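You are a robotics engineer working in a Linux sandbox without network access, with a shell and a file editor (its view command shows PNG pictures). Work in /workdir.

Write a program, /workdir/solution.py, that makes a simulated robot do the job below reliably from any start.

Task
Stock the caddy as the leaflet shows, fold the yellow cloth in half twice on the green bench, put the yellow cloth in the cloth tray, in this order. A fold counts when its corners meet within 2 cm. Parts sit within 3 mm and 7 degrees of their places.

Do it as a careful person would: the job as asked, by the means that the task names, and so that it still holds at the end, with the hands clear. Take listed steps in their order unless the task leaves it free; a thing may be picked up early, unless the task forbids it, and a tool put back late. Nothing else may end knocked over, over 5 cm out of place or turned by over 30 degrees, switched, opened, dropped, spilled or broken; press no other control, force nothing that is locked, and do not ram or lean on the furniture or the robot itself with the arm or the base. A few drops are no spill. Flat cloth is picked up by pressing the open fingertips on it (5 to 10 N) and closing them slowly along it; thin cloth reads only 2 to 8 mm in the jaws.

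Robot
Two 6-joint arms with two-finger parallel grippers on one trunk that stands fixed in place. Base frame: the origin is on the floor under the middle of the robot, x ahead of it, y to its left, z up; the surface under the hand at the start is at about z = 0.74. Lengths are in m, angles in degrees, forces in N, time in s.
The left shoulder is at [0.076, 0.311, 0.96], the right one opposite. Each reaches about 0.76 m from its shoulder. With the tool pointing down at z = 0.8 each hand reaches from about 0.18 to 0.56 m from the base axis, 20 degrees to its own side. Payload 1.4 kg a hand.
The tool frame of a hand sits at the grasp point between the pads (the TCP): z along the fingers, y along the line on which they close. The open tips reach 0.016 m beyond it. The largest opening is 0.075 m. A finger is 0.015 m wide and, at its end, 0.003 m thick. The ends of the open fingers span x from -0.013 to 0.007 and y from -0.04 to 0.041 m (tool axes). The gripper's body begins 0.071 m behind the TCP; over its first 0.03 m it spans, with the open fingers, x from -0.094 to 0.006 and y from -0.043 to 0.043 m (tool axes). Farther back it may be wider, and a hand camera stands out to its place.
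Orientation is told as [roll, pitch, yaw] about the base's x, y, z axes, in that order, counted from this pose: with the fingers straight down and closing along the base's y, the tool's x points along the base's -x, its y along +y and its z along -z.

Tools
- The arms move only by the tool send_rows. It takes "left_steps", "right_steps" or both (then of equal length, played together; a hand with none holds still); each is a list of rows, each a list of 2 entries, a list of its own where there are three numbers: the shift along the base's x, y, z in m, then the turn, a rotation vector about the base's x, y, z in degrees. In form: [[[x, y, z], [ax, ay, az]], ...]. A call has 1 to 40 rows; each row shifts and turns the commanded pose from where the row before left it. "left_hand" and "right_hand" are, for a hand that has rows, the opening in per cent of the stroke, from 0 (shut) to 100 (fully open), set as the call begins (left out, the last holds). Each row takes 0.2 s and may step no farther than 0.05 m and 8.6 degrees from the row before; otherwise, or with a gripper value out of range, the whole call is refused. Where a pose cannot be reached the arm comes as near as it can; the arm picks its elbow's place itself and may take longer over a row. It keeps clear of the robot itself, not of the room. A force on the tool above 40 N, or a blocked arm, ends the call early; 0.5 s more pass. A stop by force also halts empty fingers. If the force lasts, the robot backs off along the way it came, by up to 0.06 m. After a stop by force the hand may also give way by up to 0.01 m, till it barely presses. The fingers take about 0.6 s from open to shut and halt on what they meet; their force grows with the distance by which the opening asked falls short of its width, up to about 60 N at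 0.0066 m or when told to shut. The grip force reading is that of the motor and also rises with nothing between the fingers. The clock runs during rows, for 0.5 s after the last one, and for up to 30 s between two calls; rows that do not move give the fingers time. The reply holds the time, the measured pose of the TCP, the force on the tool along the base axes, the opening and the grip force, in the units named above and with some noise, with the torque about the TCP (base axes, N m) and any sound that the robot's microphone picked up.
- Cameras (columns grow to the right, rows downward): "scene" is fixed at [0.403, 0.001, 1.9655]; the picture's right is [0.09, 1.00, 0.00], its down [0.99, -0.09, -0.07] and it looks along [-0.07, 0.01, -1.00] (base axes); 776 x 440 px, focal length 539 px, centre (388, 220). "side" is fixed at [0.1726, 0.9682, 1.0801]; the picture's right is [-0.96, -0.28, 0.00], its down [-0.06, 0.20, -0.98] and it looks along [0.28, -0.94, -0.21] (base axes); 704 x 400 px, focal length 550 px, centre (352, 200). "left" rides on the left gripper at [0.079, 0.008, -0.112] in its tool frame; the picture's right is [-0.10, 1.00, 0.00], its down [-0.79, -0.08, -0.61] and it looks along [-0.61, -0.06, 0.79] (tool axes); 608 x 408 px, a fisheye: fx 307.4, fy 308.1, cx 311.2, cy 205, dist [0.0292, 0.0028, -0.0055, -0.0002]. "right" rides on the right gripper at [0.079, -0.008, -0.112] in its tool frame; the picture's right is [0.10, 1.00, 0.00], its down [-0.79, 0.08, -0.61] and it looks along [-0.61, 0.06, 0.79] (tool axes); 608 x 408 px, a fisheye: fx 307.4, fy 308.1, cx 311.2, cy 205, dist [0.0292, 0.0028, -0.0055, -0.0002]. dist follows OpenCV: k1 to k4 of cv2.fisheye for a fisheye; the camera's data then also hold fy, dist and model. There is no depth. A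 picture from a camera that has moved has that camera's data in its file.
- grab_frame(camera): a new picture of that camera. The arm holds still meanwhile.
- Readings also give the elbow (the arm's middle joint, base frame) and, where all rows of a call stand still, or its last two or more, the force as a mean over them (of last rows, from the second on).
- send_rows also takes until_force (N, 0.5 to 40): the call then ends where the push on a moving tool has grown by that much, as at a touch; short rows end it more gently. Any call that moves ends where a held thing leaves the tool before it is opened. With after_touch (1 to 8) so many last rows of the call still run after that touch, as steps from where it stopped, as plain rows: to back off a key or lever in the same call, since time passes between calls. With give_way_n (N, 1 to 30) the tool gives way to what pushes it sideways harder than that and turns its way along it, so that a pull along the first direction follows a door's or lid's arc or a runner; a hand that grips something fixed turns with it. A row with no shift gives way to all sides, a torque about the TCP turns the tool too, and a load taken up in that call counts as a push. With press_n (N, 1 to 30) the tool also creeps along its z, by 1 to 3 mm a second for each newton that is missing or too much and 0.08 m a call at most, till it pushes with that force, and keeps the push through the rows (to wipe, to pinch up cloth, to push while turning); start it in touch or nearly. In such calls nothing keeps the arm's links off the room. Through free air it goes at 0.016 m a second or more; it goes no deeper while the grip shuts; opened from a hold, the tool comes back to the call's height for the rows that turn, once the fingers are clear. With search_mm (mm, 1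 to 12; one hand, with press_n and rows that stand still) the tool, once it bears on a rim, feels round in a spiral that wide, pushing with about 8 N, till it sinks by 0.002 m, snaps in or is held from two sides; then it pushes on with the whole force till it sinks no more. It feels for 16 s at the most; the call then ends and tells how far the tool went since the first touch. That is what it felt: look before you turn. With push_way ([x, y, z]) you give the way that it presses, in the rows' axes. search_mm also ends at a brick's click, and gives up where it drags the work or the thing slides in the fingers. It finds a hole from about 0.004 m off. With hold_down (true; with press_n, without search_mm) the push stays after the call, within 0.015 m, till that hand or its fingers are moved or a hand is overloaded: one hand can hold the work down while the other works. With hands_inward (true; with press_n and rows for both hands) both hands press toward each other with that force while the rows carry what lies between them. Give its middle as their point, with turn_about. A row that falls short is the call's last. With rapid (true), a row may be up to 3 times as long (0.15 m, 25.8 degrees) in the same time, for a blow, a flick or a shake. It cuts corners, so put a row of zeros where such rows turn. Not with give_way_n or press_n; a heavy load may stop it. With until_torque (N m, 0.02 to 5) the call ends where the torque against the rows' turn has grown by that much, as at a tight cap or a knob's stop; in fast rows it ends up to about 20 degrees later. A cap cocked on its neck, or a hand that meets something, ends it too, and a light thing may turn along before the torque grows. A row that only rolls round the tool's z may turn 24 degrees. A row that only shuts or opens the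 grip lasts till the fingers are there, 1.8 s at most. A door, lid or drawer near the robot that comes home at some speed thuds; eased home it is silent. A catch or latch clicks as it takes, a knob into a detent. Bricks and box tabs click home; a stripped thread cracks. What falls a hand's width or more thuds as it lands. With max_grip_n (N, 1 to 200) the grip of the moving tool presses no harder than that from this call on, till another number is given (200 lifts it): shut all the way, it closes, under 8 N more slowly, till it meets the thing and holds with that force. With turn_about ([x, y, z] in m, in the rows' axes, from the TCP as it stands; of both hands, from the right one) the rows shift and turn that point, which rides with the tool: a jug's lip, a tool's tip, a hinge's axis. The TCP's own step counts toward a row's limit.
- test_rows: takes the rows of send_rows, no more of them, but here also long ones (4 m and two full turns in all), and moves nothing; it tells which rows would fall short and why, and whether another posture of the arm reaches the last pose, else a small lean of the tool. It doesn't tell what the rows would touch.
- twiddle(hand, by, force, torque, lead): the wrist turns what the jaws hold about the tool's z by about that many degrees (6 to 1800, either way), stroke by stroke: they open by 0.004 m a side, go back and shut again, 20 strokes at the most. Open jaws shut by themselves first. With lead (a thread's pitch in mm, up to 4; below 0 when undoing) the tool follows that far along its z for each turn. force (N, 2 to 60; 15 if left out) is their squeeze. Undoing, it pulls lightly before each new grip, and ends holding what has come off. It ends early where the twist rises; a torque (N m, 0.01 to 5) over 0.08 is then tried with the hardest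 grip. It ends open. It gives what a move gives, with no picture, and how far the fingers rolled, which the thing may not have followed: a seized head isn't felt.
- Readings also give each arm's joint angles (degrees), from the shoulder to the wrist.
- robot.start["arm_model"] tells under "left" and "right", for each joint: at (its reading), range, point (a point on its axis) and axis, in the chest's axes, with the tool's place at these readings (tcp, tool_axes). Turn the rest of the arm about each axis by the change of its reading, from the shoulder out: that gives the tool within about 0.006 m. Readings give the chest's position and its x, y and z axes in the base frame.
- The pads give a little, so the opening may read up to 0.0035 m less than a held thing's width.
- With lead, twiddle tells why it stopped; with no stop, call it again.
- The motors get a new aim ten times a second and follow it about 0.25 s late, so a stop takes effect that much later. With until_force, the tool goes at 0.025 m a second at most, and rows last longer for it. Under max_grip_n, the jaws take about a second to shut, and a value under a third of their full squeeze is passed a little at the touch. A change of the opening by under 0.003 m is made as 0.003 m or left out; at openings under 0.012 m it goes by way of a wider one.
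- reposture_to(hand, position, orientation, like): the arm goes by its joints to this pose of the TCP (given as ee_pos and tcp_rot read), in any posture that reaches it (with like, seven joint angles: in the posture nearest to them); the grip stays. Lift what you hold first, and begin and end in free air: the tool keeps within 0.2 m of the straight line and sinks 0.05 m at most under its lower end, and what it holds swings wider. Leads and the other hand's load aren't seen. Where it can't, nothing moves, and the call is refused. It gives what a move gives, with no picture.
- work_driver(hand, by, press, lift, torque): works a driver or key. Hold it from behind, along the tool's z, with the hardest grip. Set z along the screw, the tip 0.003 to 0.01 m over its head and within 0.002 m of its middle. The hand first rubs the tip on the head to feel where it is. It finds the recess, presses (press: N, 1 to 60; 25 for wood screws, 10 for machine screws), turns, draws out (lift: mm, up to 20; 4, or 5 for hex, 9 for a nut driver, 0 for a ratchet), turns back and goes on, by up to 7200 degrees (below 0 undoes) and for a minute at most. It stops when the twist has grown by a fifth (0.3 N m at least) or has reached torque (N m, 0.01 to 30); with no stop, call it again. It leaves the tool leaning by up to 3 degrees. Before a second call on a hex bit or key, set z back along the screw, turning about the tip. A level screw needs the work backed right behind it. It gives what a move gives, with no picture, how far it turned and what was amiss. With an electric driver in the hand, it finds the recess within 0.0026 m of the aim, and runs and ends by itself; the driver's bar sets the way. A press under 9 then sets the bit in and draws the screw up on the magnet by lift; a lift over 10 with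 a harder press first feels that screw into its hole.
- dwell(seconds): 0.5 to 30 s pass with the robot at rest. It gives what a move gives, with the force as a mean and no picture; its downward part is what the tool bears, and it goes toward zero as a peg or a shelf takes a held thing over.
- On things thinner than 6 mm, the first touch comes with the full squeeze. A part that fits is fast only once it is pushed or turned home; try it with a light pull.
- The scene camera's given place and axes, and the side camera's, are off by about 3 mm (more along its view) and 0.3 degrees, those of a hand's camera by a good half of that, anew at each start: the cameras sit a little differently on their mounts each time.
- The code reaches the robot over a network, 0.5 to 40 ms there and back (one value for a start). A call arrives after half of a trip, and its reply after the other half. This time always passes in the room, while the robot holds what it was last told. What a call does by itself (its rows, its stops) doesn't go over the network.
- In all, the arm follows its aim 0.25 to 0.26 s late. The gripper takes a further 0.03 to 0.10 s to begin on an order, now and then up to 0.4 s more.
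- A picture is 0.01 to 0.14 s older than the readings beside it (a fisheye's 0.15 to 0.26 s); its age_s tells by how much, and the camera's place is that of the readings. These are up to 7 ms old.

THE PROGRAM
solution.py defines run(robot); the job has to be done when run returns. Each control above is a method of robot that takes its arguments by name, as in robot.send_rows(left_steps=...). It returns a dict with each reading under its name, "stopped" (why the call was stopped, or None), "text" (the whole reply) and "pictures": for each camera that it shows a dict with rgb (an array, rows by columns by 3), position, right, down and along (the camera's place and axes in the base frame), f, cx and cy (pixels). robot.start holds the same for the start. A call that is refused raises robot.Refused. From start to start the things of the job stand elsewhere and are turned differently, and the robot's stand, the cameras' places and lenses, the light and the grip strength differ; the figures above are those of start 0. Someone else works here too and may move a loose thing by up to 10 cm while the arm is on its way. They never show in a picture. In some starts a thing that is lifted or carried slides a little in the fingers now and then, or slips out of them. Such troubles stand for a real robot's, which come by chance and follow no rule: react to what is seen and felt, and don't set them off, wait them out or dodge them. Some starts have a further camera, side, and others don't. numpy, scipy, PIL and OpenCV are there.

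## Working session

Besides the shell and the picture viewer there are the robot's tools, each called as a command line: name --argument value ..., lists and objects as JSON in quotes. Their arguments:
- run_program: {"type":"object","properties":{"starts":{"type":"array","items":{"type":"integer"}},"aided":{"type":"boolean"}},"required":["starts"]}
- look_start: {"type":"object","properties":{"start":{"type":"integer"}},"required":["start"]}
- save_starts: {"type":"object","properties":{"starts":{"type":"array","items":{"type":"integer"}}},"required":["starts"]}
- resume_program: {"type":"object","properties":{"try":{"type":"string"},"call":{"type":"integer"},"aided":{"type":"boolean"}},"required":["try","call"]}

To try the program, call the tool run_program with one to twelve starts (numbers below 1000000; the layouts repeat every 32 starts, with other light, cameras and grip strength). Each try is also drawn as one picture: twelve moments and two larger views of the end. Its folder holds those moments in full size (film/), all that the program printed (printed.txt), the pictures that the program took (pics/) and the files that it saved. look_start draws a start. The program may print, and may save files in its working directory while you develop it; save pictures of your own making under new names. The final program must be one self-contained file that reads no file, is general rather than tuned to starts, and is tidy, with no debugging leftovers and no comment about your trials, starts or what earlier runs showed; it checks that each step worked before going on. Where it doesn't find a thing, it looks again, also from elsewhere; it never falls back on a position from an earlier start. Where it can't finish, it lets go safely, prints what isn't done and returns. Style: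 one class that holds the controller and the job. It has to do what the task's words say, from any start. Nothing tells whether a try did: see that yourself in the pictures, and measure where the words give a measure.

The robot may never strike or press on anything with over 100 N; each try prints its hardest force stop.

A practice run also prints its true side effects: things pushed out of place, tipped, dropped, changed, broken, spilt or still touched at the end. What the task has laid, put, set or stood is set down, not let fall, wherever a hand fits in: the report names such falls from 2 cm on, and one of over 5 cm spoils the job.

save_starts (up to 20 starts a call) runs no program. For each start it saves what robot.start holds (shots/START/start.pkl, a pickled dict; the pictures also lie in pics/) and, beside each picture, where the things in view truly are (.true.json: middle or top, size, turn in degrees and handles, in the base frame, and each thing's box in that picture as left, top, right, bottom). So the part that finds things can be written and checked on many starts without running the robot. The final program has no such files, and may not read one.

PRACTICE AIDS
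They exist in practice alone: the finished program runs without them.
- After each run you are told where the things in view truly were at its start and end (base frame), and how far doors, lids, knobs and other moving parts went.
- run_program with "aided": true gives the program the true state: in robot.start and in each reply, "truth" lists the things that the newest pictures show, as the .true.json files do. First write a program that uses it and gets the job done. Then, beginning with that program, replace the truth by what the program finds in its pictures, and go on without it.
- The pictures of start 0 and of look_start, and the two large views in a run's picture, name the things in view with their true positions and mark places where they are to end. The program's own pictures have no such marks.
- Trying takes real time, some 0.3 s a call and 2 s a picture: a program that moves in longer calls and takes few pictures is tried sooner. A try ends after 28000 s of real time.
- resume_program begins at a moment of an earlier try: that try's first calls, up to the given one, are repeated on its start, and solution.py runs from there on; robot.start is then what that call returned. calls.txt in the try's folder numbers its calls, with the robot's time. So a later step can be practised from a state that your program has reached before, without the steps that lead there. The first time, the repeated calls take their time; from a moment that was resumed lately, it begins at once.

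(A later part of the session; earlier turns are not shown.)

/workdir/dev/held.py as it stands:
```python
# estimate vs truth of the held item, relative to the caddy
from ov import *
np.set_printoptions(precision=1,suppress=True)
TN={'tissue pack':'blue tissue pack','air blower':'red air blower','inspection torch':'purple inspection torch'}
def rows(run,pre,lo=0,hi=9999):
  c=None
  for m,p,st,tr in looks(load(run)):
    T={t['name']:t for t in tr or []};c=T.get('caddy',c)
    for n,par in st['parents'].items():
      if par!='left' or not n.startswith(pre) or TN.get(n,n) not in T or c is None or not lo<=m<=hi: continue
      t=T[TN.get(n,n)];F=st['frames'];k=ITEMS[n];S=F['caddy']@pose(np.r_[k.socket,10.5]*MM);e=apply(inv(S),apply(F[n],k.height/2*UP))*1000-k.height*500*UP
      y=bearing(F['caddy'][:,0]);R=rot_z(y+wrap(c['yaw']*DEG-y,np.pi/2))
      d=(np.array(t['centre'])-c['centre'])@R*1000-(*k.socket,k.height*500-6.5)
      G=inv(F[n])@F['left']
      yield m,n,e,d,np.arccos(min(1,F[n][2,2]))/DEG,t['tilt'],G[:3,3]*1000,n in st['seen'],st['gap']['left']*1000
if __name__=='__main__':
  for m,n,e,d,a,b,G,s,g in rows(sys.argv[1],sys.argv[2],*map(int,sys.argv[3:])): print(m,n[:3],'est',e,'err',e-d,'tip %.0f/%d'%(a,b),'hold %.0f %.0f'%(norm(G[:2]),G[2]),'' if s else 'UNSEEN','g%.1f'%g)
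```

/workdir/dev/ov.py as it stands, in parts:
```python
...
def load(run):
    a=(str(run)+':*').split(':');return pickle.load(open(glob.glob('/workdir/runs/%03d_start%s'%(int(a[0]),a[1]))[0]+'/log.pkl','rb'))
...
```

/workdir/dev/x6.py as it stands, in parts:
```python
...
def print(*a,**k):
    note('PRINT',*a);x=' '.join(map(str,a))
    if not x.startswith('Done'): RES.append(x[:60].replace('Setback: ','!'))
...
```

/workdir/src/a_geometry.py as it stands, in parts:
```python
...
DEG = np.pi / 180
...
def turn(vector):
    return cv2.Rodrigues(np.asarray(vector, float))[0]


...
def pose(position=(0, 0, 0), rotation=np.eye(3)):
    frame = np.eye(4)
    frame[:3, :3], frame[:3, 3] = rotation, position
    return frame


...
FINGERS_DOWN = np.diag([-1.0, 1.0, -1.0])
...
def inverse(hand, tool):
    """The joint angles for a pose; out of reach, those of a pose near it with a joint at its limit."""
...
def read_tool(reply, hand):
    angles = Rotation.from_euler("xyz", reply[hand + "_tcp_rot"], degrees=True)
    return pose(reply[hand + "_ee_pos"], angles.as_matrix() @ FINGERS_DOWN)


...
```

```bash
cd /workdir/dev; cat > pecks.py <<'E'
from held import *
run=sys.argv[1]
for d in sorted(glob.glob('/workdir/runs/%03d_*'%int(run)),key=lambda d:int(d.split('start')[1])):
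    s=d.split('start')[1];R=list(rows(run+':'+s,''));out={}
    for a,b in zip(R,R[1:]):
        if a[1]==b[1] and b[0]-a[0]==2 and norm(b[2][:2])<8 and 24<a[2][2]<30.5 and b[2][2]<24.9: out.setdefault(a[1][:3],[]).append('Y' if b[2][2]<17.5 else 'n')
    print(s,*['%s:%s'%(k,''.join(v)) for k,v in out.items()])
E
python pecks.py 39; python held.py 39:7 ins | cut -c1-100 | head -50; grep -E "SLID|FAILED|<< (set_down|trace|let_go|regain)" ../runs/039_start7/log.txt | cut -c1-130 | head -40
```

```text
2 tis:Y air:Y dro:n fin:Y ins:Y swa:nnY
3 tis:Y air:Y dro:Y fin:Y ins:n swa:Y
5 tis:nnnnnnnnnnnnnnnnnnY dro:n air:Y fin:n swa:Y ins:nnnnnnnnnY
7 air:Y dro:Y tis:nnnnnnnnnnnnnnnn ins:nnnY swa:nnn fin:nnnnnnnY
8 tis:Y dro:nY air:nnnnnnY fin:Y swa:Y ins:nnnnnnnY
10 tis:nnnnnY dro:Y air:Y fin:Y ins:Y
13 tis:nnn dro:n air:YnYnYnnY fin:Y swa:Y ins:Y
17 tis:nnnY dro:Y air:Y fin:n swa:nnY ins:Y
19 air:n dro:Y tis:Y ins:Y swa:nn fin:n
27 air:nnnnnnn dro:Y tis:n ins:Y swa:Y fin:nnY
29 tis:nnY dro:Y air:nnY fin:Y swa:Y ins:Y
31 air:nnnnY tis:nnnnY dro:Y ins:Y swa:Y
277 ins est [185.1 294.5 -10.2] err [0.1 2.2 0.3] tip 1/0 hold 2 57  g20.7
279 ins est [184.  297.9  19.5] err [ 0.5  2.4 -0. ] tip 1/0 hold 2 57  g20.7
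281 ins est [-1.3 -2.6 53.1] err [-0.9 -2.8 -0.4] tip 0/1 hold 2 57  g20.2
283 ins est [-1.2  1.1 33.3] err [-1.2 -2.1 -1.2] tip 1/1 hold 2 57  g20.2
285 ins est [-1.  -2.3 32.7] err [-0.5 -1.5 -1.8] tip 0/1 hold 2 57  g20.2
287 ins est [-0.1  1.1 22.3] err [-1.2 -2.9 -1.2] tip 1/1 hold 2 57  g20.2
289 ins est [-2.8 -7.1 20.6] err [-3.2 -6.2 -1.9] tip 1/8 hold 2 57  g20.2
291 ins est [ 1.8  1.  33.2] err [-2.7 -5.6 -1.3] tip 1/10 hold 2 57  g20.2
293 ins est [ 0.8 -0.1 29.2] err [-2.7 -5.8 -0.3] tip 1/10 hold 2 57  g20.2
295 ins est [ 0.1 -0.8 21.9] err [-3.1 -5.5 -1.6] tip 0/9 hold 2 57  g20.2
297 ins est [-4.2 -7.9 20.2] err [-4.8 -7.9 -2.3] tip 2/13 hold 2 57 UNSEEN g20.2
299 ins est [ 0.5  4.  25.8] err [-4.8 -7.5 -2.7] tip 2/16 hold 2 57 UNSEEN g20.2
301 ins est [ 0.5  1.8 26.5] err [-4.4 -7.7 -2. ] tip 1/15 hold 2 57 UNSEEN g20.2
303 ins est [ 0.1 -0.7 27.3] err [-4.5 -7.3 -2.2] tip 1/15 hold 2 57 UNSEEN g20.2
305 ins est [-0.6 -5.9 21.4] err [-4.4 -7.6 -2.1] tip 1/14 hold 2 57 UNSEEN g20.2
307 ins est [ 2.2  3.2 30. ] err [-3.9 -7.2 -2.5] tip 1/16 hold 2 57 UNSEEN g20.2
309 ins est [ 1.  -3.  30.9] err [-4.2 -7.5 -2.6] tip 0/14 hold 2 57 UNSEEN g20.2
311 ins est [ 1.5  2.6 22. ] err [-4.6 -7.8 -2.5] tip 1/15 hold 2 57 UNSEEN g20.2
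313 ins est [-1.9 -5.7 20.7] err [-5.  -9.4 -2.8] tip 2/18 hold 2 57 UNSEEN g20.2
315 ins est [ 1.6  1.2 33.4] err [-5.5 -9.1 -3.1] tip 1/20 hold 2 57 UNSEEN g20.2
317 ins est [ 2.3 -5.6 33.5] err [-4.8 -8.8 -3. ] tip 1/19 hold 2 57 UNSEEN g20.2
319 ins est [ 1.8 -1.9 28.1] err [-4.9 -9.2 -3.4] tip 0/20 hold 2 57 UNSEEN g20.2
321 ins est [ 0.4 -5.1 21.1] err [-4.8 -9.6 -3.4] tip 1/19 hold 2 57 UNSEEN g20.2
323 ins est [ 0.6  2.3 32.1] err [-4.6 -9.2 -3.4] tip 1/21 hold 2 57 UNSEEN g20.2
325 ins est [-1.2 -3.  30.4] err [-5.7 -9.6 -3.1] tip 0/19 hold 2 57 UNSEEN g20.2
327 ins est [-0.6  0.2 26.4] err [-5.5 -9.4 -3.1] tip 0/20 hold 2 57 UNSEEN g20.2
329 ins est [-0.9  3.4 13.7] err [-5.3 -9.2 -2.8] tip 1/20 hold 2 57 UNSEEN g20.2
331 ins est [ 0.8  8.  -1.3] err [-5.2 -9.5 -3.8] tip 2/22 hold 2 57 UNSEEN g20.2
[33 47] << let_go ('air blower',) None gap 50.1
[59 76] << let_go ('dropper bottle',) None gap 40.0
[137 153] << insert ('tissue pack',) FAILED the tissue pack does not enter its socket
[140 157] << regain ('tissue pack',) None gap 19.1
[150 171] << let_go ('tissue pack',) None gap 29.2
[150 171] << set_down ('tissue pack',) None gap 29.2
[227 240] << insert ('tissue pack',) FAILED the tissue pack does not enter its socket
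[230 245] << regain ('tissue pack',) None gap 19.1
[240 259] << let_go ('tissue pack',) None gap 28.1
[240 259] << set_down ('tissue pack',) None gap 28.1
[265 284] << let_go ('tissue pack',) None gap 28.1
[333 355] << let_go ('inspection torch',) None gap 29.2
[360 419] << search_for ('inspection torch',) FAILED the inspection torch is nowhere to be seen
[360 419] << trace ('inspection torch',) FAILED the inspection torch is nowhere to be seen
[360 419] << insert ('inspection torch',) FAILED the inspection torch is nowhere to be seen
[388 488] << search_for ('inspection torch',) FAILED the inspection torch is nowhere to be seen
[388 488] << trace ('inspection torch',) FAILED the inspection torch is nowhere to be seen
[388 488] << regain ('inspection torch',) FAILED the inspection torch is nowhere to be seen
[421 522] SLID 9 0 [-3.5 -6.4  6.2 -0.8  0.3  0. ] 0.67 0.47 0.57
[421 522] SLID 0 26 [-0.1  2.5 -1.8  3.1 -0.5 -0. ] 0.67 0.57 0.61
[423 524] SLID 0 -13 [ 1.8 -0.6  3.2  0.5 -2.  -0. ] 0.67 0.49 0.65
[453 551] SLID 0 0 [-3.4 -5.1  1.7 -2.1  1.3  0. ] 0.74 0.65 0.74
[453 551] SLID 0 0 [-3.6 -5.4  1.8 -2.2  1.5  0.1] 0.74 0.74 0.76
[467 566] << let_go ('swab tube',) None gap 31.7
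[518 615] SLID 0 0 [-2.7 -0.9  0.2 -1.6  3.1 -0. ] 0.65 0.53 0.69
[518 615] SLID 0 0 [-2.7 -0.8  0.1 -1.3  3.4  0. ] 0.65 0.69 0.69
[550 647] << insert ('finger cot jar',) FAILED the finger cot jar does not enter its socket
[553 652] << regain ('finger cot jar',) None gap 38.6
[563 667] << let_go ('finger cot jar',) None gap 47.6
[563 667] << set_down ('finger cot jar',) None gap 47.6
[636 739] << let_go ('finger cot jar',) None gap 47.6
[680 816] SLIDE 5.1 [420.   0.] -10
[719 903] SLIDE 2.4 [587.5 -73.8] 56 (0, 0, 330, 27)
```

```bash
cd /workdir/dev; cat > lag.py <<'E'
from ov import *
np.set_printoptions(precision=2,suppress=True,linewidth=200)
def moves(run,h='left'):
    n=0;aim=None;out=[];qr=None
    for k,kw,r in load(run):
        if k in('state','start'): continue
        n+=1
        if k=='reposture_to' and kw['hand']==h:
            aim=pose(kw['position'],Rotation.from_euler('xyz',kw['orientation'],degrees=True).as_matrix()@FINGERS_DOWN);qr=inverse(h,read_tool(r,h))
        if k=='send_rows' and h+'_steps' in kw and aim is not None:
            qs=[inverse(h,aim)]
            for d,w in kw[h+'_steps']: aim=pose(aim[:3,3]+d,turn(np.array(w)*DEG)@aim[:3,:3]);qs.append(inverse(h,aim))
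            q=inverse(h,read_tool(r,h));out.append(dict(n=n,qs=np.array(qs)/DEG,q0=qr/DEG,q=q/DEG,F=r[h+'_ft_force']));qr=q
    return out
if __name__=='__main__':
    for m in moves(sys.argv[1]):
        if int(sys.argv[2])<=m['n']<=int(sys.argv[3]): print(m['n'],'dcmd',m['qs'][-1]-m['qs'][0],'dq',m['q']-m['q0'],'lag',m['qs'][-1]-m['q'])
E
python lag.py 39:7 278 300; python lag.py 39:5 40 66
```

```text
278 dcmd [-0.21 -7.98 -2.75 10.45 -0.04 -0.02] dq [-0.02 -7.04 -2.52  9.72 -0.13  0.03] lag [-0.01 -0.21 -0.97  0.33 -0.1   0.06]
280 dcmd [-20.66  61.25 -99.84  36.11 -23.63  46.85] dq [-20.59  60.89 -99.62  36.13 -23.45  46.56] lag [-0.08  0.16 -1.19  0.32 -0.29  0.36]
282 dcmd [ 0.85  1.67  2.67 -2.2  -0.43  0.16] dq [ 0.31  1.07  2.17 -2.01 -0.22  0.09] lag [ 0.47  0.76 -0.68  0.13 -0.49  0.43]
284 dcmd [ 0.09  0.1   0.71 -1.52 -0.08 -0.48] dq [ 0.16 -0.04  0.32 -1.15 -0.28 -0.07] lag [ 0.4   0.89 -0.3  -0.23 -0.29  0.01]
286 dcmd [ 0.01  0.15  1.34 -1.03  0.17 -0.44] dq [ 0.06  0.    2.26 -1.51 -0.03 -0.02] lag [ 0.34  1.04 -1.22  0.25 -0.08 -0.41]
288 dcmd [ 0.    0.42  2.26 -2.62  0.61  0.04] dq [-0.02 -0.08  1.23 -3.25 -0.03 -0.23] lag [ 0.36  1.54 -0.19  0.88  0.55 -0.14]
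290 dcmd [ 0.08 -2.6  -4.23  5.32  0.01  0.75] dq [ 0.18 -0.02 -3.71  5.97  0.29  0.21] lag [ 0.27 -1.04 -0.71  0.23  0.27  0.4 ]
292 dcmd [-0.44 -0.    2.52 -2.76 -0.9  -0.31] dq [-0.31 -0.28  1.74 -2.   -0.36 -0.07] lag [ 0.13 -0.76  0.07 -0.53 -0.27  0.16]
294 dcmd [-0.33  0.44  1.35 -1.41  0.22  0.08] dq [-0.02 -0.22  2.24 -2.6  -0.15  0.08] lag [-0.18 -0.1  -0.82  0.66  0.11  0.15]
296 dcmd [-0.03  1.33  2.2  -2.76  0.49 -0.35] dq [-0.23 -0.07  1.17 -2.94  0.16 -0.04] lag [ 0.02  1.3   0.22  0.84  0.43 -0.15]
298 dcmd [ 0.78 -0.65 -5.45  6.13  0.02 -0.37] dq [ 0.51 -0.11 -2.07  5.11  0.04 -0.19] lag [ 0.29  0.76 -3.17  1.87  0.42 -0.33]
300 dcmd [-0.04  0.31  0.98 -1.61 -0.05  0.31] dq [-0.01  0.11 -0.2  -0.34  0.04  0.02] lag [ 0.27  0.95 -1.98  0.6   0.32 -0.03]
41 dcmd [ 0.02  0.1   2.22 -1.21 -0.05 -0.01] dq [-0.06  0.28  1.83 -1.66 -0.07  0.15] lag [-0.23  0.81 -0.21  0.59 -0.46  0.17]
43 dcmd [ 0.07  0.32  2.39 -2.84  0.01 -0.83] dq [ 0.06 -0.05  0.3  -0.19 -0.28 -0.12] lag [-0.22  1.18  1.88 -2.06 -0.17 -0.53]
45 dcmd [ 0.1  -2.19 -5.22  5.77  0.88  0.17] dq [ 0.06 -1.15 -3.68  3.95  0.36 -0.15] lag [-0.17  0.14  0.34 -0.24  0.34 -0.21]
47 dcmd [ 0.01  1.54  2.31 -2.18 -0.25  0.29] dq [-0.07  1.14  1.52 -1.51  0.14 -0.01] lag [-0.09  0.54  1.13 -0.9  -0.05  0.09]
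49 dcmd [ 0.05  0.21  0.66 -0.84 -0.6   0.48] dq [ 0.03  0.58 -0.17 -0.34 -0.2   0.11] lag [-0.07  0.17  1.97 -1.4  -0.45  0.46]
51 dcmd [ 0.11  0.58  1.88 -2.44  0.05 -0.  ] dq [ 0.27 -0.45  2.29 -2.26 -0.64  0.03] lag [-0.23  1.2   1.56 -1.58  0.24  0.43]
53 dcmd [-0.67 -0.45 -5.64  6.06  0.88 -0.11] dq [-0.61  0.2  -3.56  4.14  0.92 -0.03] lag [-0.29  0.56 -0.53  0.34  0.2   0.36]
55 dcmd [ 0.73  0.08  2.28 -2.35 -0.38  0.03] dq [ 0.3   0.56  0.02 -0.51 -0.09  0.19] lag [ 0.14  0.07  1.73 -1.5  -0.09  0.19]
57 dcmd [ 0.31 -1.32  0.79 -0.92 -0.21 -0.07] dq [ 0.18 -0.    1.05 -1.37 -0.04 -0.  ] lag [ 0.28 -1.24  1.46 -1.05 -0.26  0.12]
59 dcmd [-0.02  1.83  2.01 -2.52 -0.21 -0.54] dq [ 0.17 -0.06  1.25 -2.27 -0.9  -0.32] lag [ 0.09  0.65  2.23 -1.3   0.43 -0.1 ]
61 dcmd [ 0.24 -2.78 -3.89  5.4   0.8   0.95] dq [ 0.09 -1.08 -1.45  4.16  1.02  0.47] lag [ 0.24 -1.05 -0.21 -0.07  0.22  0.38]
63 dcmd [-0.21 -0.03  2.42 -2.4  -0.8  -0.04] dq [-0.03 -0.13  1.79 -1.88 -0.24  0.01] lag [ 0.06 -0.95  0.42 -0.59 -0.34  0.33]
65 dcmd [-0.18  0.43  0.96 -1.13 -0.07 -0.18] dq [-0.07  0.16  0.78 -1.21  0.05 -0.  ] lag [-0.05 -0.68  0.6  -0.51 -0.46  0.15]
```

```bash
cd /workdir/src; wc -l *.py; cat a_geometry.py
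```

```text
   409 a_geometry.py
   315 b_vision.py
   384 c_core.py
   337 d_caddy.py
   441 e_cloth.py
    33 f_main.py
  1919 total
"""Stock the caddy, fold the yellow cloth in half twice and lay it in the cloth tray.

The things are found by their colours and located by fitting their edges in the pictures.
One Kalman filter holds their places together with the errors of the arms and cameras, so
every picture also calibrates the arm that took it. Lengths are in m and angles in radians,
except in the tables of shapes, which are in mm.
"""
import contextlib
import itertools
import re
from types import SimpleNamespace as Bag

import cv2
import numpy as np
from numpy.linalg import inv, norm
from scipy.spatial import cKDTree
from scipy.spatial.transform import Rotation

MM = 0.001
DEG = np.pi / 180
TABLE = 0.74
CELL = 4 * MM
UP = np.array([0.0, 0.0, 1.0])
HANDS = ("left", "right")


# ---------------------------------------------------------------- poses

def rot_x(angle):
    c, s = np.cos(angle), np.sin(angle)
    return np.array([[1, 0, 0], [0, c, -s], [0, s, c]])


def rot_y(angle):
    c, s = np.cos(angle), np.sin(angle)
    return np.array([[c, 0, s], [0, 1, 0], [-s, 0, c]])


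def rot_z(angle):
    c, s = np.cos(angle), np.sin(angle)
    return np.array([[c, -s, 0], [s, c, 0], [0, 0, 1]])


def turn(vector):
    return cv2.Rodrigues(np.asarray(vector, float))[0]


def turn_vector(matrix):
    return Rotation.from_matrix(matrix).as_rotvec()


def pose(position=(0, 0, 0), rotation=np.eye(3)):
    frame = np.eye(4)
    frame[:3, :3], frame[:3, 3] = rotation, position
    return frame


def apply(frame, points):
    return np.asarray(points) @ frame[:3, :3].T + frame[:3, 3]


def shifted(frame, shift):
    return pose(shift) @ frame


def nudge(twist):
    return pose(twist[:3], turn(twist[3:]))


def difference(start, end):
    """The twist, in the axes of start, that nudges start onto end."""
    step = inv(start) @ end
    return np.r_[step[:3, 3], turn_vector(step[:3, :3])]


def blend(start, end, share):
    return start @ nudge(share * difference(start, end))


def unit(vector):
    return vector / np.maximum(norm(vector, axis=-1, keepdims=True), 1e-9)


def bearing(vector):
    return np.arctan2(vector[1], vector[0])


def heading_vector(angle):
    return np.array([np.cos(angle), np.sin(angle), 0.0])


def wrap(angle, period=2 * np.pi):
    return (angle + period / 2) % period - period / 2


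def lattice(*axes):
    return np.stack(np.meshgrid(*axes, indexing="ij"), -1).reshape(-1, len(axes))


# ---------------------------------------------------------------- the arms

SHOULDER = {"left": np.array([0.06, 0.3, 0.96]), "right": np.array([0.06, -0.3, 0.96])}
SHOULDER_LINK, UPPER_ARM, FOREARM, WRIST_LINK = 0.02, 0.264, (0.245, 0.06), 0.0739
WRIST_TO_TCP = np.array([0.044, 0.0, 0.1663])
FINGERS_DOWN = np.diag([-1.0, 1.0, -1.0])
JOINT_LOW = np.array([-140, -80, -66, -84, -84, -114]) * DEG
JOINT_HIGH = np.array([140, 114, 82, 84, 84, 114]) * DEG
JOINT_LAG = np.array([0.25, 0.65, 0.45, 0.45, 0.35, 0.3]) * DEG
JOINT_STIFFNESS = np.array([80.0, 80.0, 80.0, 10.0, 10.0, 10.0])
STROKE = 0.075
FINGER_TIP = 0.016


def chain(hand, q):
    """The tool's pose, and each joint's axis and a point on it."""
    base = rot_z(q[0])
    pitch = base @ rot_y(q[1] + q[2] + q[3])
    shoulder = SHOULDER[hand] + SHOULDER_LINK * base[:, 0]
    elbow = shoulder + UPPER_ARM * (base @ rot_y(q[1]))[:, 2]
    knuckle = elbow + base @ rot_y(q[1] + q[2]) @ (FOREARM[0], 0, FOREARM[1])
    wrist = knuckle + WRIST_LINK * pitch[:, 0]
    rotation = pitch @ rot_z(q[4]) @ rot_x(q[5]) @ rot_y(np.pi / 2)
    axes = [UP, base[:, 1], base[:, 1], base[:, 1], pitch[:, 2], rotation[:, 2]]
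    points = [SHOULDER[hand], shoulder, elbow, knuckle, wrist, wrist]
    return pose(wrist + rotation @ WRIST_TO_TCP, rotation), np.array(axes), np.array(points)


def forward(hand, q):
    return chain(hand, q)[0]


def levers(hand, q, point):
    """How a point that rides with the tool moves with each joint, one row a joint."""
    tool, axes, points = chain(hand, q)
    return np.cross(axes, apply(tool, point) - points)


def inverse(hand, tool):
    """The joint angles for a pose; out of reach, those of a pose near it with a joint at its limit."""
    wrist = apply(tool, -WRIST_TO_TCP) - SHOULDER[hand]
    azimuth = bearing(wrist)
    r = rot_z(-azimuth) @ tool[:3, :3] @ rot_y(-np.pi / 2)
    pitch = np.arctan2(-r[2, 0], r[0, 0])
    out = norm(wrist[:2]) - SHOULDER_LINK - WRIST_LINK * np.cos(pitch)
    up = wrist[2] + WRIST_LINK * np.sin(pitch)
    fore, crook = np.hypot(*FOREARM), np.arctan2(*FOREARM)
    bend = np.arccos(np.clip((out ** 2 + up ** 2 - UPPER_ARM ** 2 - fore ** 2) / (2 * UPPER_ARM * fore), -1, 1))
    elbow = np.clip(bend - crook, JOINT_LOW[2], JOINT_HIGH[2])
    shoulder = np.arctan2(out, up) - np.arctan2(fore * np.sin(elbow + crook), UPPER_ARM + fore * np.cos(elbow + crook))
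    return np.clip([azimuth, shoulder, elbow, wrap(pitch - shoulder - elbow), np.arcsin(np.clip(r[1, 0], -1, 1)),
                    np.arctan2(-r[1, 2], r[1, 1])], JOINT_LOW, JOINT_HIGH)


def joint_margin(q):
    return min((q - JOINT_LOW).min(), (JOINT_HIGH - q).min())


def leaning(heading, tilt):
    """The tool's axes with the fingers leaning from straight down toward a heading."""
    return rot_z(heading) @ rot_y(-tilt) @ FINGERS_DOWN


def read_tool(reply, hand):
    angles = Rotation.from_euler("xyz", reply[hand + "_tcp_rot"], degrees=True)
    return pose(reply[hand + "_ee_pos"], angles.as_matrix() @ FINGERS_DOWN)


def row_between(start, end):
    return np.array([end[:3, 3] - start[:3, 3], turn_vector(end[:3, :3] @ start[:3, :3].T) / DEG])


def straight(hand, start, end, count=None):
    """Joint angles along the straight way between two poses."""
    count = count or int(norm(end[:3, 3] - start[:3, 3]) / 0.03) + 1
    return [inverse(hand, blend(start, end, k / count)) for k in range(1, count + 1)]


# The gripper in its tool frame, in mm: a finger as (z, back edge, thickness), the rest as boxes.
FINGER = np.array([[-66, -97, 25], [-55, -97, 25], [-45, -78, 23], [-30, -52, 17], [-10, -35, 9], [16, -13, 3]])
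FINGER_FRONT = 7
HAND_BOXES = np.array([[[-97, -50, -108], [7, 50, -64]],
                       [[-80, -36, -215], [-8, 36, -108]],
                       [[7, -19, -135], [91, 19, -100]]])
HAND_CAMERA = np.array([0.079, 0.0, -0.112])


def hand_distance(points, opening):
    """Distance from the gripper of points given in its tool frame."""
    points = points / MM
    x, y, z = points[..., 0], abs(points[..., 1]) - opening / MM / 2, points[..., 2]
    back, thickness = (np.interp(z, FINGER[:, 0], FINGER[:, k]) for k in (1, 2))
    gaps = [np.stack([np.maximum(0.75 * (back - x), x - FINGER_FRONT), np.maximum(-y, y - thickness),
                      np.maximum(FINGER[0, 0] - z, z - FINGER[-1, 0])], -1)]
    gaps += [np.maximum(low - points, points - high) for low, high in HAND_BOXES]
    gaps = np.array(gaps)
    return (norm(np.maximum(gaps, 0), axis=-1) + np.minimum(gaps.max(-1), 0)).min(0) * MM


def body_margin(hand, tool):
    """How far the hand's camera and fingers stay outside the zone round the robot's own body."""
    margins = []
    for point, keep_off in ((apply(tool, HAND_CAMERA), 0.0), (tool[:3, 3], -0.02)):
        margins += [max(point[0] - 0.195, point[2] - 0.935) - keep_off,
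                    norm(point[:2] - SHOULDER[hand][:2]) - 0.115, norm(point[:2]) - 0.17]
    back = apply(tool, lattice((-0.09,), (-0.045, 0.045), (-0.07, -0.215)))
    return min(*margins, np.max([back[:, 0] - 0.14, abs(back[:, 1]) - 0.17, back[:, 2] - 0.96], 0).min())


def hand_hulls(opening):
    """Corners of convex pieces that together cover the gripper, in its tool frame."""
    hulls = [lattice(*box.T) for box in HAND_BOXES]
    for side, k in itertools.product((-1, 1), range(len(FINGER) - 1)):
        hulls.append(np.array([[x, side * (opening / MM / 2 + y), z] for z, back, thickness in FINGER[k:k + 2]
                               for x in (back, FINGER_FRONT) for y in (0, thickness)]))
    return [hull * MM for hull in hulls]


SHUT_HAND, OPEN_HAND = (np.concatenate(hand_hulls(opening)) for opening in (0, STROKE))


def hand_corners(opening):
    return SHUT_HAND + opening / STROKE * (OPEN_HAND - SHUT_HAND)


def hands_apart(first, second):
    """The gap between two grippers at these poses."""
    return min(hand_distance(apply(inv(a) @ b, SHUT_HAND), 0).min() for a, b in ((first, second), (second, first)))


def strain_of(hand, tool, opening, obstacles):
    """How awkward a pose of a hand is; infinite if it is out of reach or too tight."""
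    heights = apply(tool, hand_corners(opening))[:, 2] - TABLE
    aloof = body_margin(hand, tool)
    if heights.min() < 2 * MM or aloof <= 0:
        return np.inf
    q = inverse(hand, tool)
    margin = min(joint_margin(q), joint_margin(inverse(hand, shifted(tool, 0.04 * UP))))
    if margin < 1.5 * DEG:
        return np.inf
    near = obstacles[norm(obstacles - tool[:3, 3], axis=1) < 0.2]
    room = min(hand_distance(apply(inv(tool), near), opening).min(initial=1), heights[:8 * len(HAND_BOXES)].min())
    if room < MM:
        return np.inf
    sight = np.linspace(apply(tool, HAND_CAMERA), tool[:3, 3] - 0.03 * UP, 12)[:-2]
    blocked = norm(near[:, None] - sight, axis=2).min(initial=1) < 12 * MM
    return (10 * MM / room) ** 2 + (12 * MM / aloof) ** 2 + (8 * DEG / margin) ** 2 + blocked + norm(q[4:]) ** 2 / 2


def arm_hulls(hand, q, opening):
    """Corners of convex pieces that together cover an arm, in the base frame."""
    tool, _, joints = chain(hand, q)
    cube = lattice(*[(-0.04, 0.04)] * 3) @ rot_z(q[0]).T
    return ([apply(tool, hull) for hull in hand_hulls(opening)]
            + [np.r_[start + cube, end + cube] for start, end in zip(joints[1:4], joints[2:5])])


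# ---------------------------------------------------------------- the things

def solid(profile, at=(0, 0), half=None, bore=None, marks=None):
    """An upright solid from its (radius, height) profile: round, or a box grown by the radius.

    marks lists the profile's corners that show as lines even where they are not on the outline.
    """
    return Bag(profile=np.array(profile) * MM, at=np.array(at) * MM, marks=marks,
               half=None if half is None else np.array(half) * MM, bore=None if bore is None else bore * MM)


def distance(shape, points):
    """Roughly the signed distance of points from a shape, which is a list of solids."""
    nearest = np.full(points.shape[:-1], np.inf)
    for part in shape:
        x, y, z = points[..., 0] - part.at[0], points[..., 1] - part.at[1], points[..., 2]
        r = np.hypot(x, y) if part.half is None else np.maximum(abs(x) - part.half[0], abs(y) - part.half[1])
        side = r - np.interp(z, part.profile[:, 1], part.profile[:, 0])
        if part.bore is not None:
            side = np.maximum(side, part.bore - r)
        ends = np.maximum(part.profile[0, 1] - z, z - part.profile[-1, 1])
        nearest = np.minimum(nearest, np.maximum(side, ends))
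    return nearest


def midpoints(start, end, step):
    count = max(1, round(norm(end - start) / step))
    return start + (np.arange(count)[:, None] + 0.5) / count * (end - start)


def loop(part, radius, height, step):
    """Points round a solid at one height, and the level directions that point out of it."""
    if part.half is None:
        count = max(4, round(2 * np.pi * radius / step))
        angles = 2 * np.pi * np.arange(count) / count
        out = np.c_[np.cos(angles), np.sin(angles)]
        points = radius * out
    else:
        corners = np.array([[1, 1], [-1, 1], [-1, -1], [1, -1]]) * (part.half + radius)
        sides = [midpoints(corners[k - 1], corners[k], step) for k in range(4)]
        out = np.repeat([[1, 0], [0, 1], [-1, 0], [0, -1]], [len(side) for side in sides], 0)
        points = np.concatenate(sides)
    return np.c_[points + part.at, np.full(len(points), height)], np.c_[out, np.zeros(len(out))]


def skin(shape, step):
    """Evenly spread points on a shape's outside, and their normals."""
    points, normals = [], []
    for part in shape:
        inner = part.bore if part.bore is not None else 0.0 if part.half is None else -part.half.min()
        outline = np.r_[part.profile, [[inner, part.profile[-1, 1]]]]
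        for start, end in zip(outline, outline[1:]):
            outward, upward = unit(end - start)[::-1] * (1, -1)
            for radius, height in midpoints(start, end, step):
                ring, out = loop(part, radius, height, step)
                points.append(ring)
                normals.append(outward * out + upward * UP)
    points, normals = np.concatenate(points), np.concatenate(normals)
    bare = distance(shape, points + 0.5 * MM * normals) > 0
    return points[bare], normals[bare]


def edges(shape, eye, step):
    """Points on the creases, marks and outlines of a shape as seen from eye, and their directions."""
    points, directions = [], []

    def add_line(start, end):
        points.append(midpoints(start, end, step))
        directions.append(np.tile(unit(end - start), (len(points[-1]), 1)))

    for part in shape:
        low, high = part.profile[0, 1], part.profile[-1, 1]
        toward = eye[:2] - part.at
        slopes = np.diff(np.r_[[[0, low]], part.profile, [[0, high]]], axis=0)
        bores = [] if part.bore is None else [(part.bore, low), (part.bore, high)]
        for k, (radius, height) in enumerate([*part.profile, *bores]):
            ring, out = loop(part, radius, height, step)
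            if part.marks is not None and k not in part.marks:
                before, after = (rise * (out[:, :2] @ toward - radius) - run * (eye[2] - height)
                                 for run, rise in slopes[k:k + 2])
                ring, out = ring[before * after < 0], out[before * after < 0]
            points.append(ring)
            directions.append(np.cross(UP, out))
        for (r0, z0), (r1, z1) in zip(part.profile, part.profile[1:]):
            if part.half is not None:
                for sign in lattice((-1, 1), (-1, 1)):
                    add_line(np.r_[part.at + sign * (part.half + r0), z0], np.r_[part.at + sign * (part.half + r1), z1])
            elif z1 - z0 > MM:
                cosine = (r0 + (r1 - r0) * (eye[2] - z0) / (z1 - z0)) / max(norm(toward), 1e-9)
                for side in (-1, 1) if abs(cosine) < 1 else ():
                    out = heading_vector(bearing(toward) + side * np.arccos(cosine))
                    add_line(np.r_[part.at, z0] + r0 * out, np.r_[part.at, z1] + r1 * out)
    return np.concatenate(points), np.concatenate(directions)


def hidden(points, eye, bodies):
    """Which points lie behind any of the bodies, each a (kind, pose), as seen from eye."""
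    rays = unit(eye - points)
    steps = np.r_[np.arange(1.2, 40, 1.2), np.arange(40, 200, 3)] * MM
    covered = np.zeros(len(points), bool)
    for kind, frame in bodies:
        offset = apply(frame, kind.middle) - points
        passing = norm(offset - rays * np.maximum((offset * rays).sum(1, keepdims=True), 0), axis=1)
        near = np.flatnonzero((passing < kind.reach) & ~covered)
        probes = apply(inv(frame), points[near, None] + steps[:, None] * rays[near, None])
        covered[near] = (distance(kind.shape, probes.astype(np.float32)) < -0.25 * MM).any(1)
    return covered


def kind_of(shape, paint, step=5 * MM, squeeze=25, **more):
    """A kind of thing. paint lists (colour, lowest, highest) bands of its surface, the telling one first."""
    points, normals = skin(shape, step)
    low, high = points.min(0), points.max(0)
    bands = [(colour, (points[:, 2] >= start * MM) & (points[:, 2] <= end * MM)) for colour, start, end in paint]
    return Bag(shape=shape, points=points, normals=normals, bands=bands, middle=(low + high) / 2,
               reach=norm(high - low) / 2 + step, height=high[2], round=shape[0].half is None,
               half=np.maximum(high, -low)[:2], squeeze=squeeze, **more)


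FLOOR, RIM, WALL = 10.5, 33.5, 3
ITEMS = {
    "tissue pack": kind_of(
        [solid([(0, 0), (0, 70)], half=(9.9, 25.9))],
        [("blue", 0, 71)], socket=(60, 30), holds=(54, 60, 66)),
    "dropper bottle": kind_of(
        [solid([(14.2, 0), (15.8, 2), (15.8, 25), (15.8, 50.5), (8.3, 63.5)], marks=(2, 3)),
         solid([(9.6, 63.5), (9.6, 77.5)], marks=(0,)), solid([(4.9, 77.5), (4.9, 95)], marks=())],
        [("brown", 51, 63), ("murky", 0, 24), ("label", 26, 49), ("black", 64, 96)], socket=(0, 30), holds=(47, 52)),
    "air blower": kind_of(
        [solid([(18.5, 0), (21.3, 2.7), (21.3, 50.7), (18.7, 62.8), (7.8, 74.6)], marks=()),
         solid([(5.4, 74.6), (1.7, 115)], marks=(0,))],
        [("red", 0, 73)], squeeze=10, socket=(-66, 30), holds=(49, 54)),
    "finger cot jar": kind_of(
        [solid([(18.8, 0), (18.8, 49)], marks=()), solid([(19.8, 49), (19.8, 60)])],
        [("orange", 50, 61), ("label", 0, 48)], socket=(60, -34.3), holds=(50, 56)),
    "swab tube": kind_of(
        [solid([(10.8, 0), (10.8, 63)], marks=()), solid([(11.8, 63), (11.8, 78)])],
        [("green", 64, 79), ("label", 38, 60)], step=4 * MM, socket=(0, -34.3), holds=(67, 73)),
    "inspection torch": kind_of(
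        [solid([(8.7, 0), (8.7, 53.6)], marks=()), solid([(10.5, 53.6), (10.5, 70)])],
        [("purple", 0, 52), ("white", 69.5, 71)], step=4 * MM, socket=(-66, -34.3), holds=(58, 65)),
}
LEAFLET_STEPS = (("tissue pack", "dropper bottle", "air blower"), ("finger cot jar", "swab tube", "inspection torch"))
BORES = {"dropper bottle": 17.3, "air blower": 22.7, "finger cot jar": 20.2, "swab tube": 12.2, "inspection torch": 10.1}
CADDY = kind_of(
    [solid([(0, 0), (0, FLOOR)], half=(97.8, 63.6)),
     solid([(WALL, FLOOR), (WALL, RIM)], ITEMS["tissue pack"].socket, half=(11.2, 27.2), bore=0),
     *(solid([(bore + WALL, FLOOR), (bore + WALL, RIM)], ITEMS[name].socket, bore=bore) for name, bore in BORES.items())],
    [("grey", 0, 40)], step=9 * MM)
TRAY = kind_of(
    [solid([(0, 0), (0, 4)], half=(104, 104), marks=()), solid([(5, 0), (5, 22)], half=(104, 104), bore=0)],
    [("white", 0, 30)], step=16 * MM)
KINDS = {"caddy": CADDY, "tray": TRAY, **ITEMS}
```

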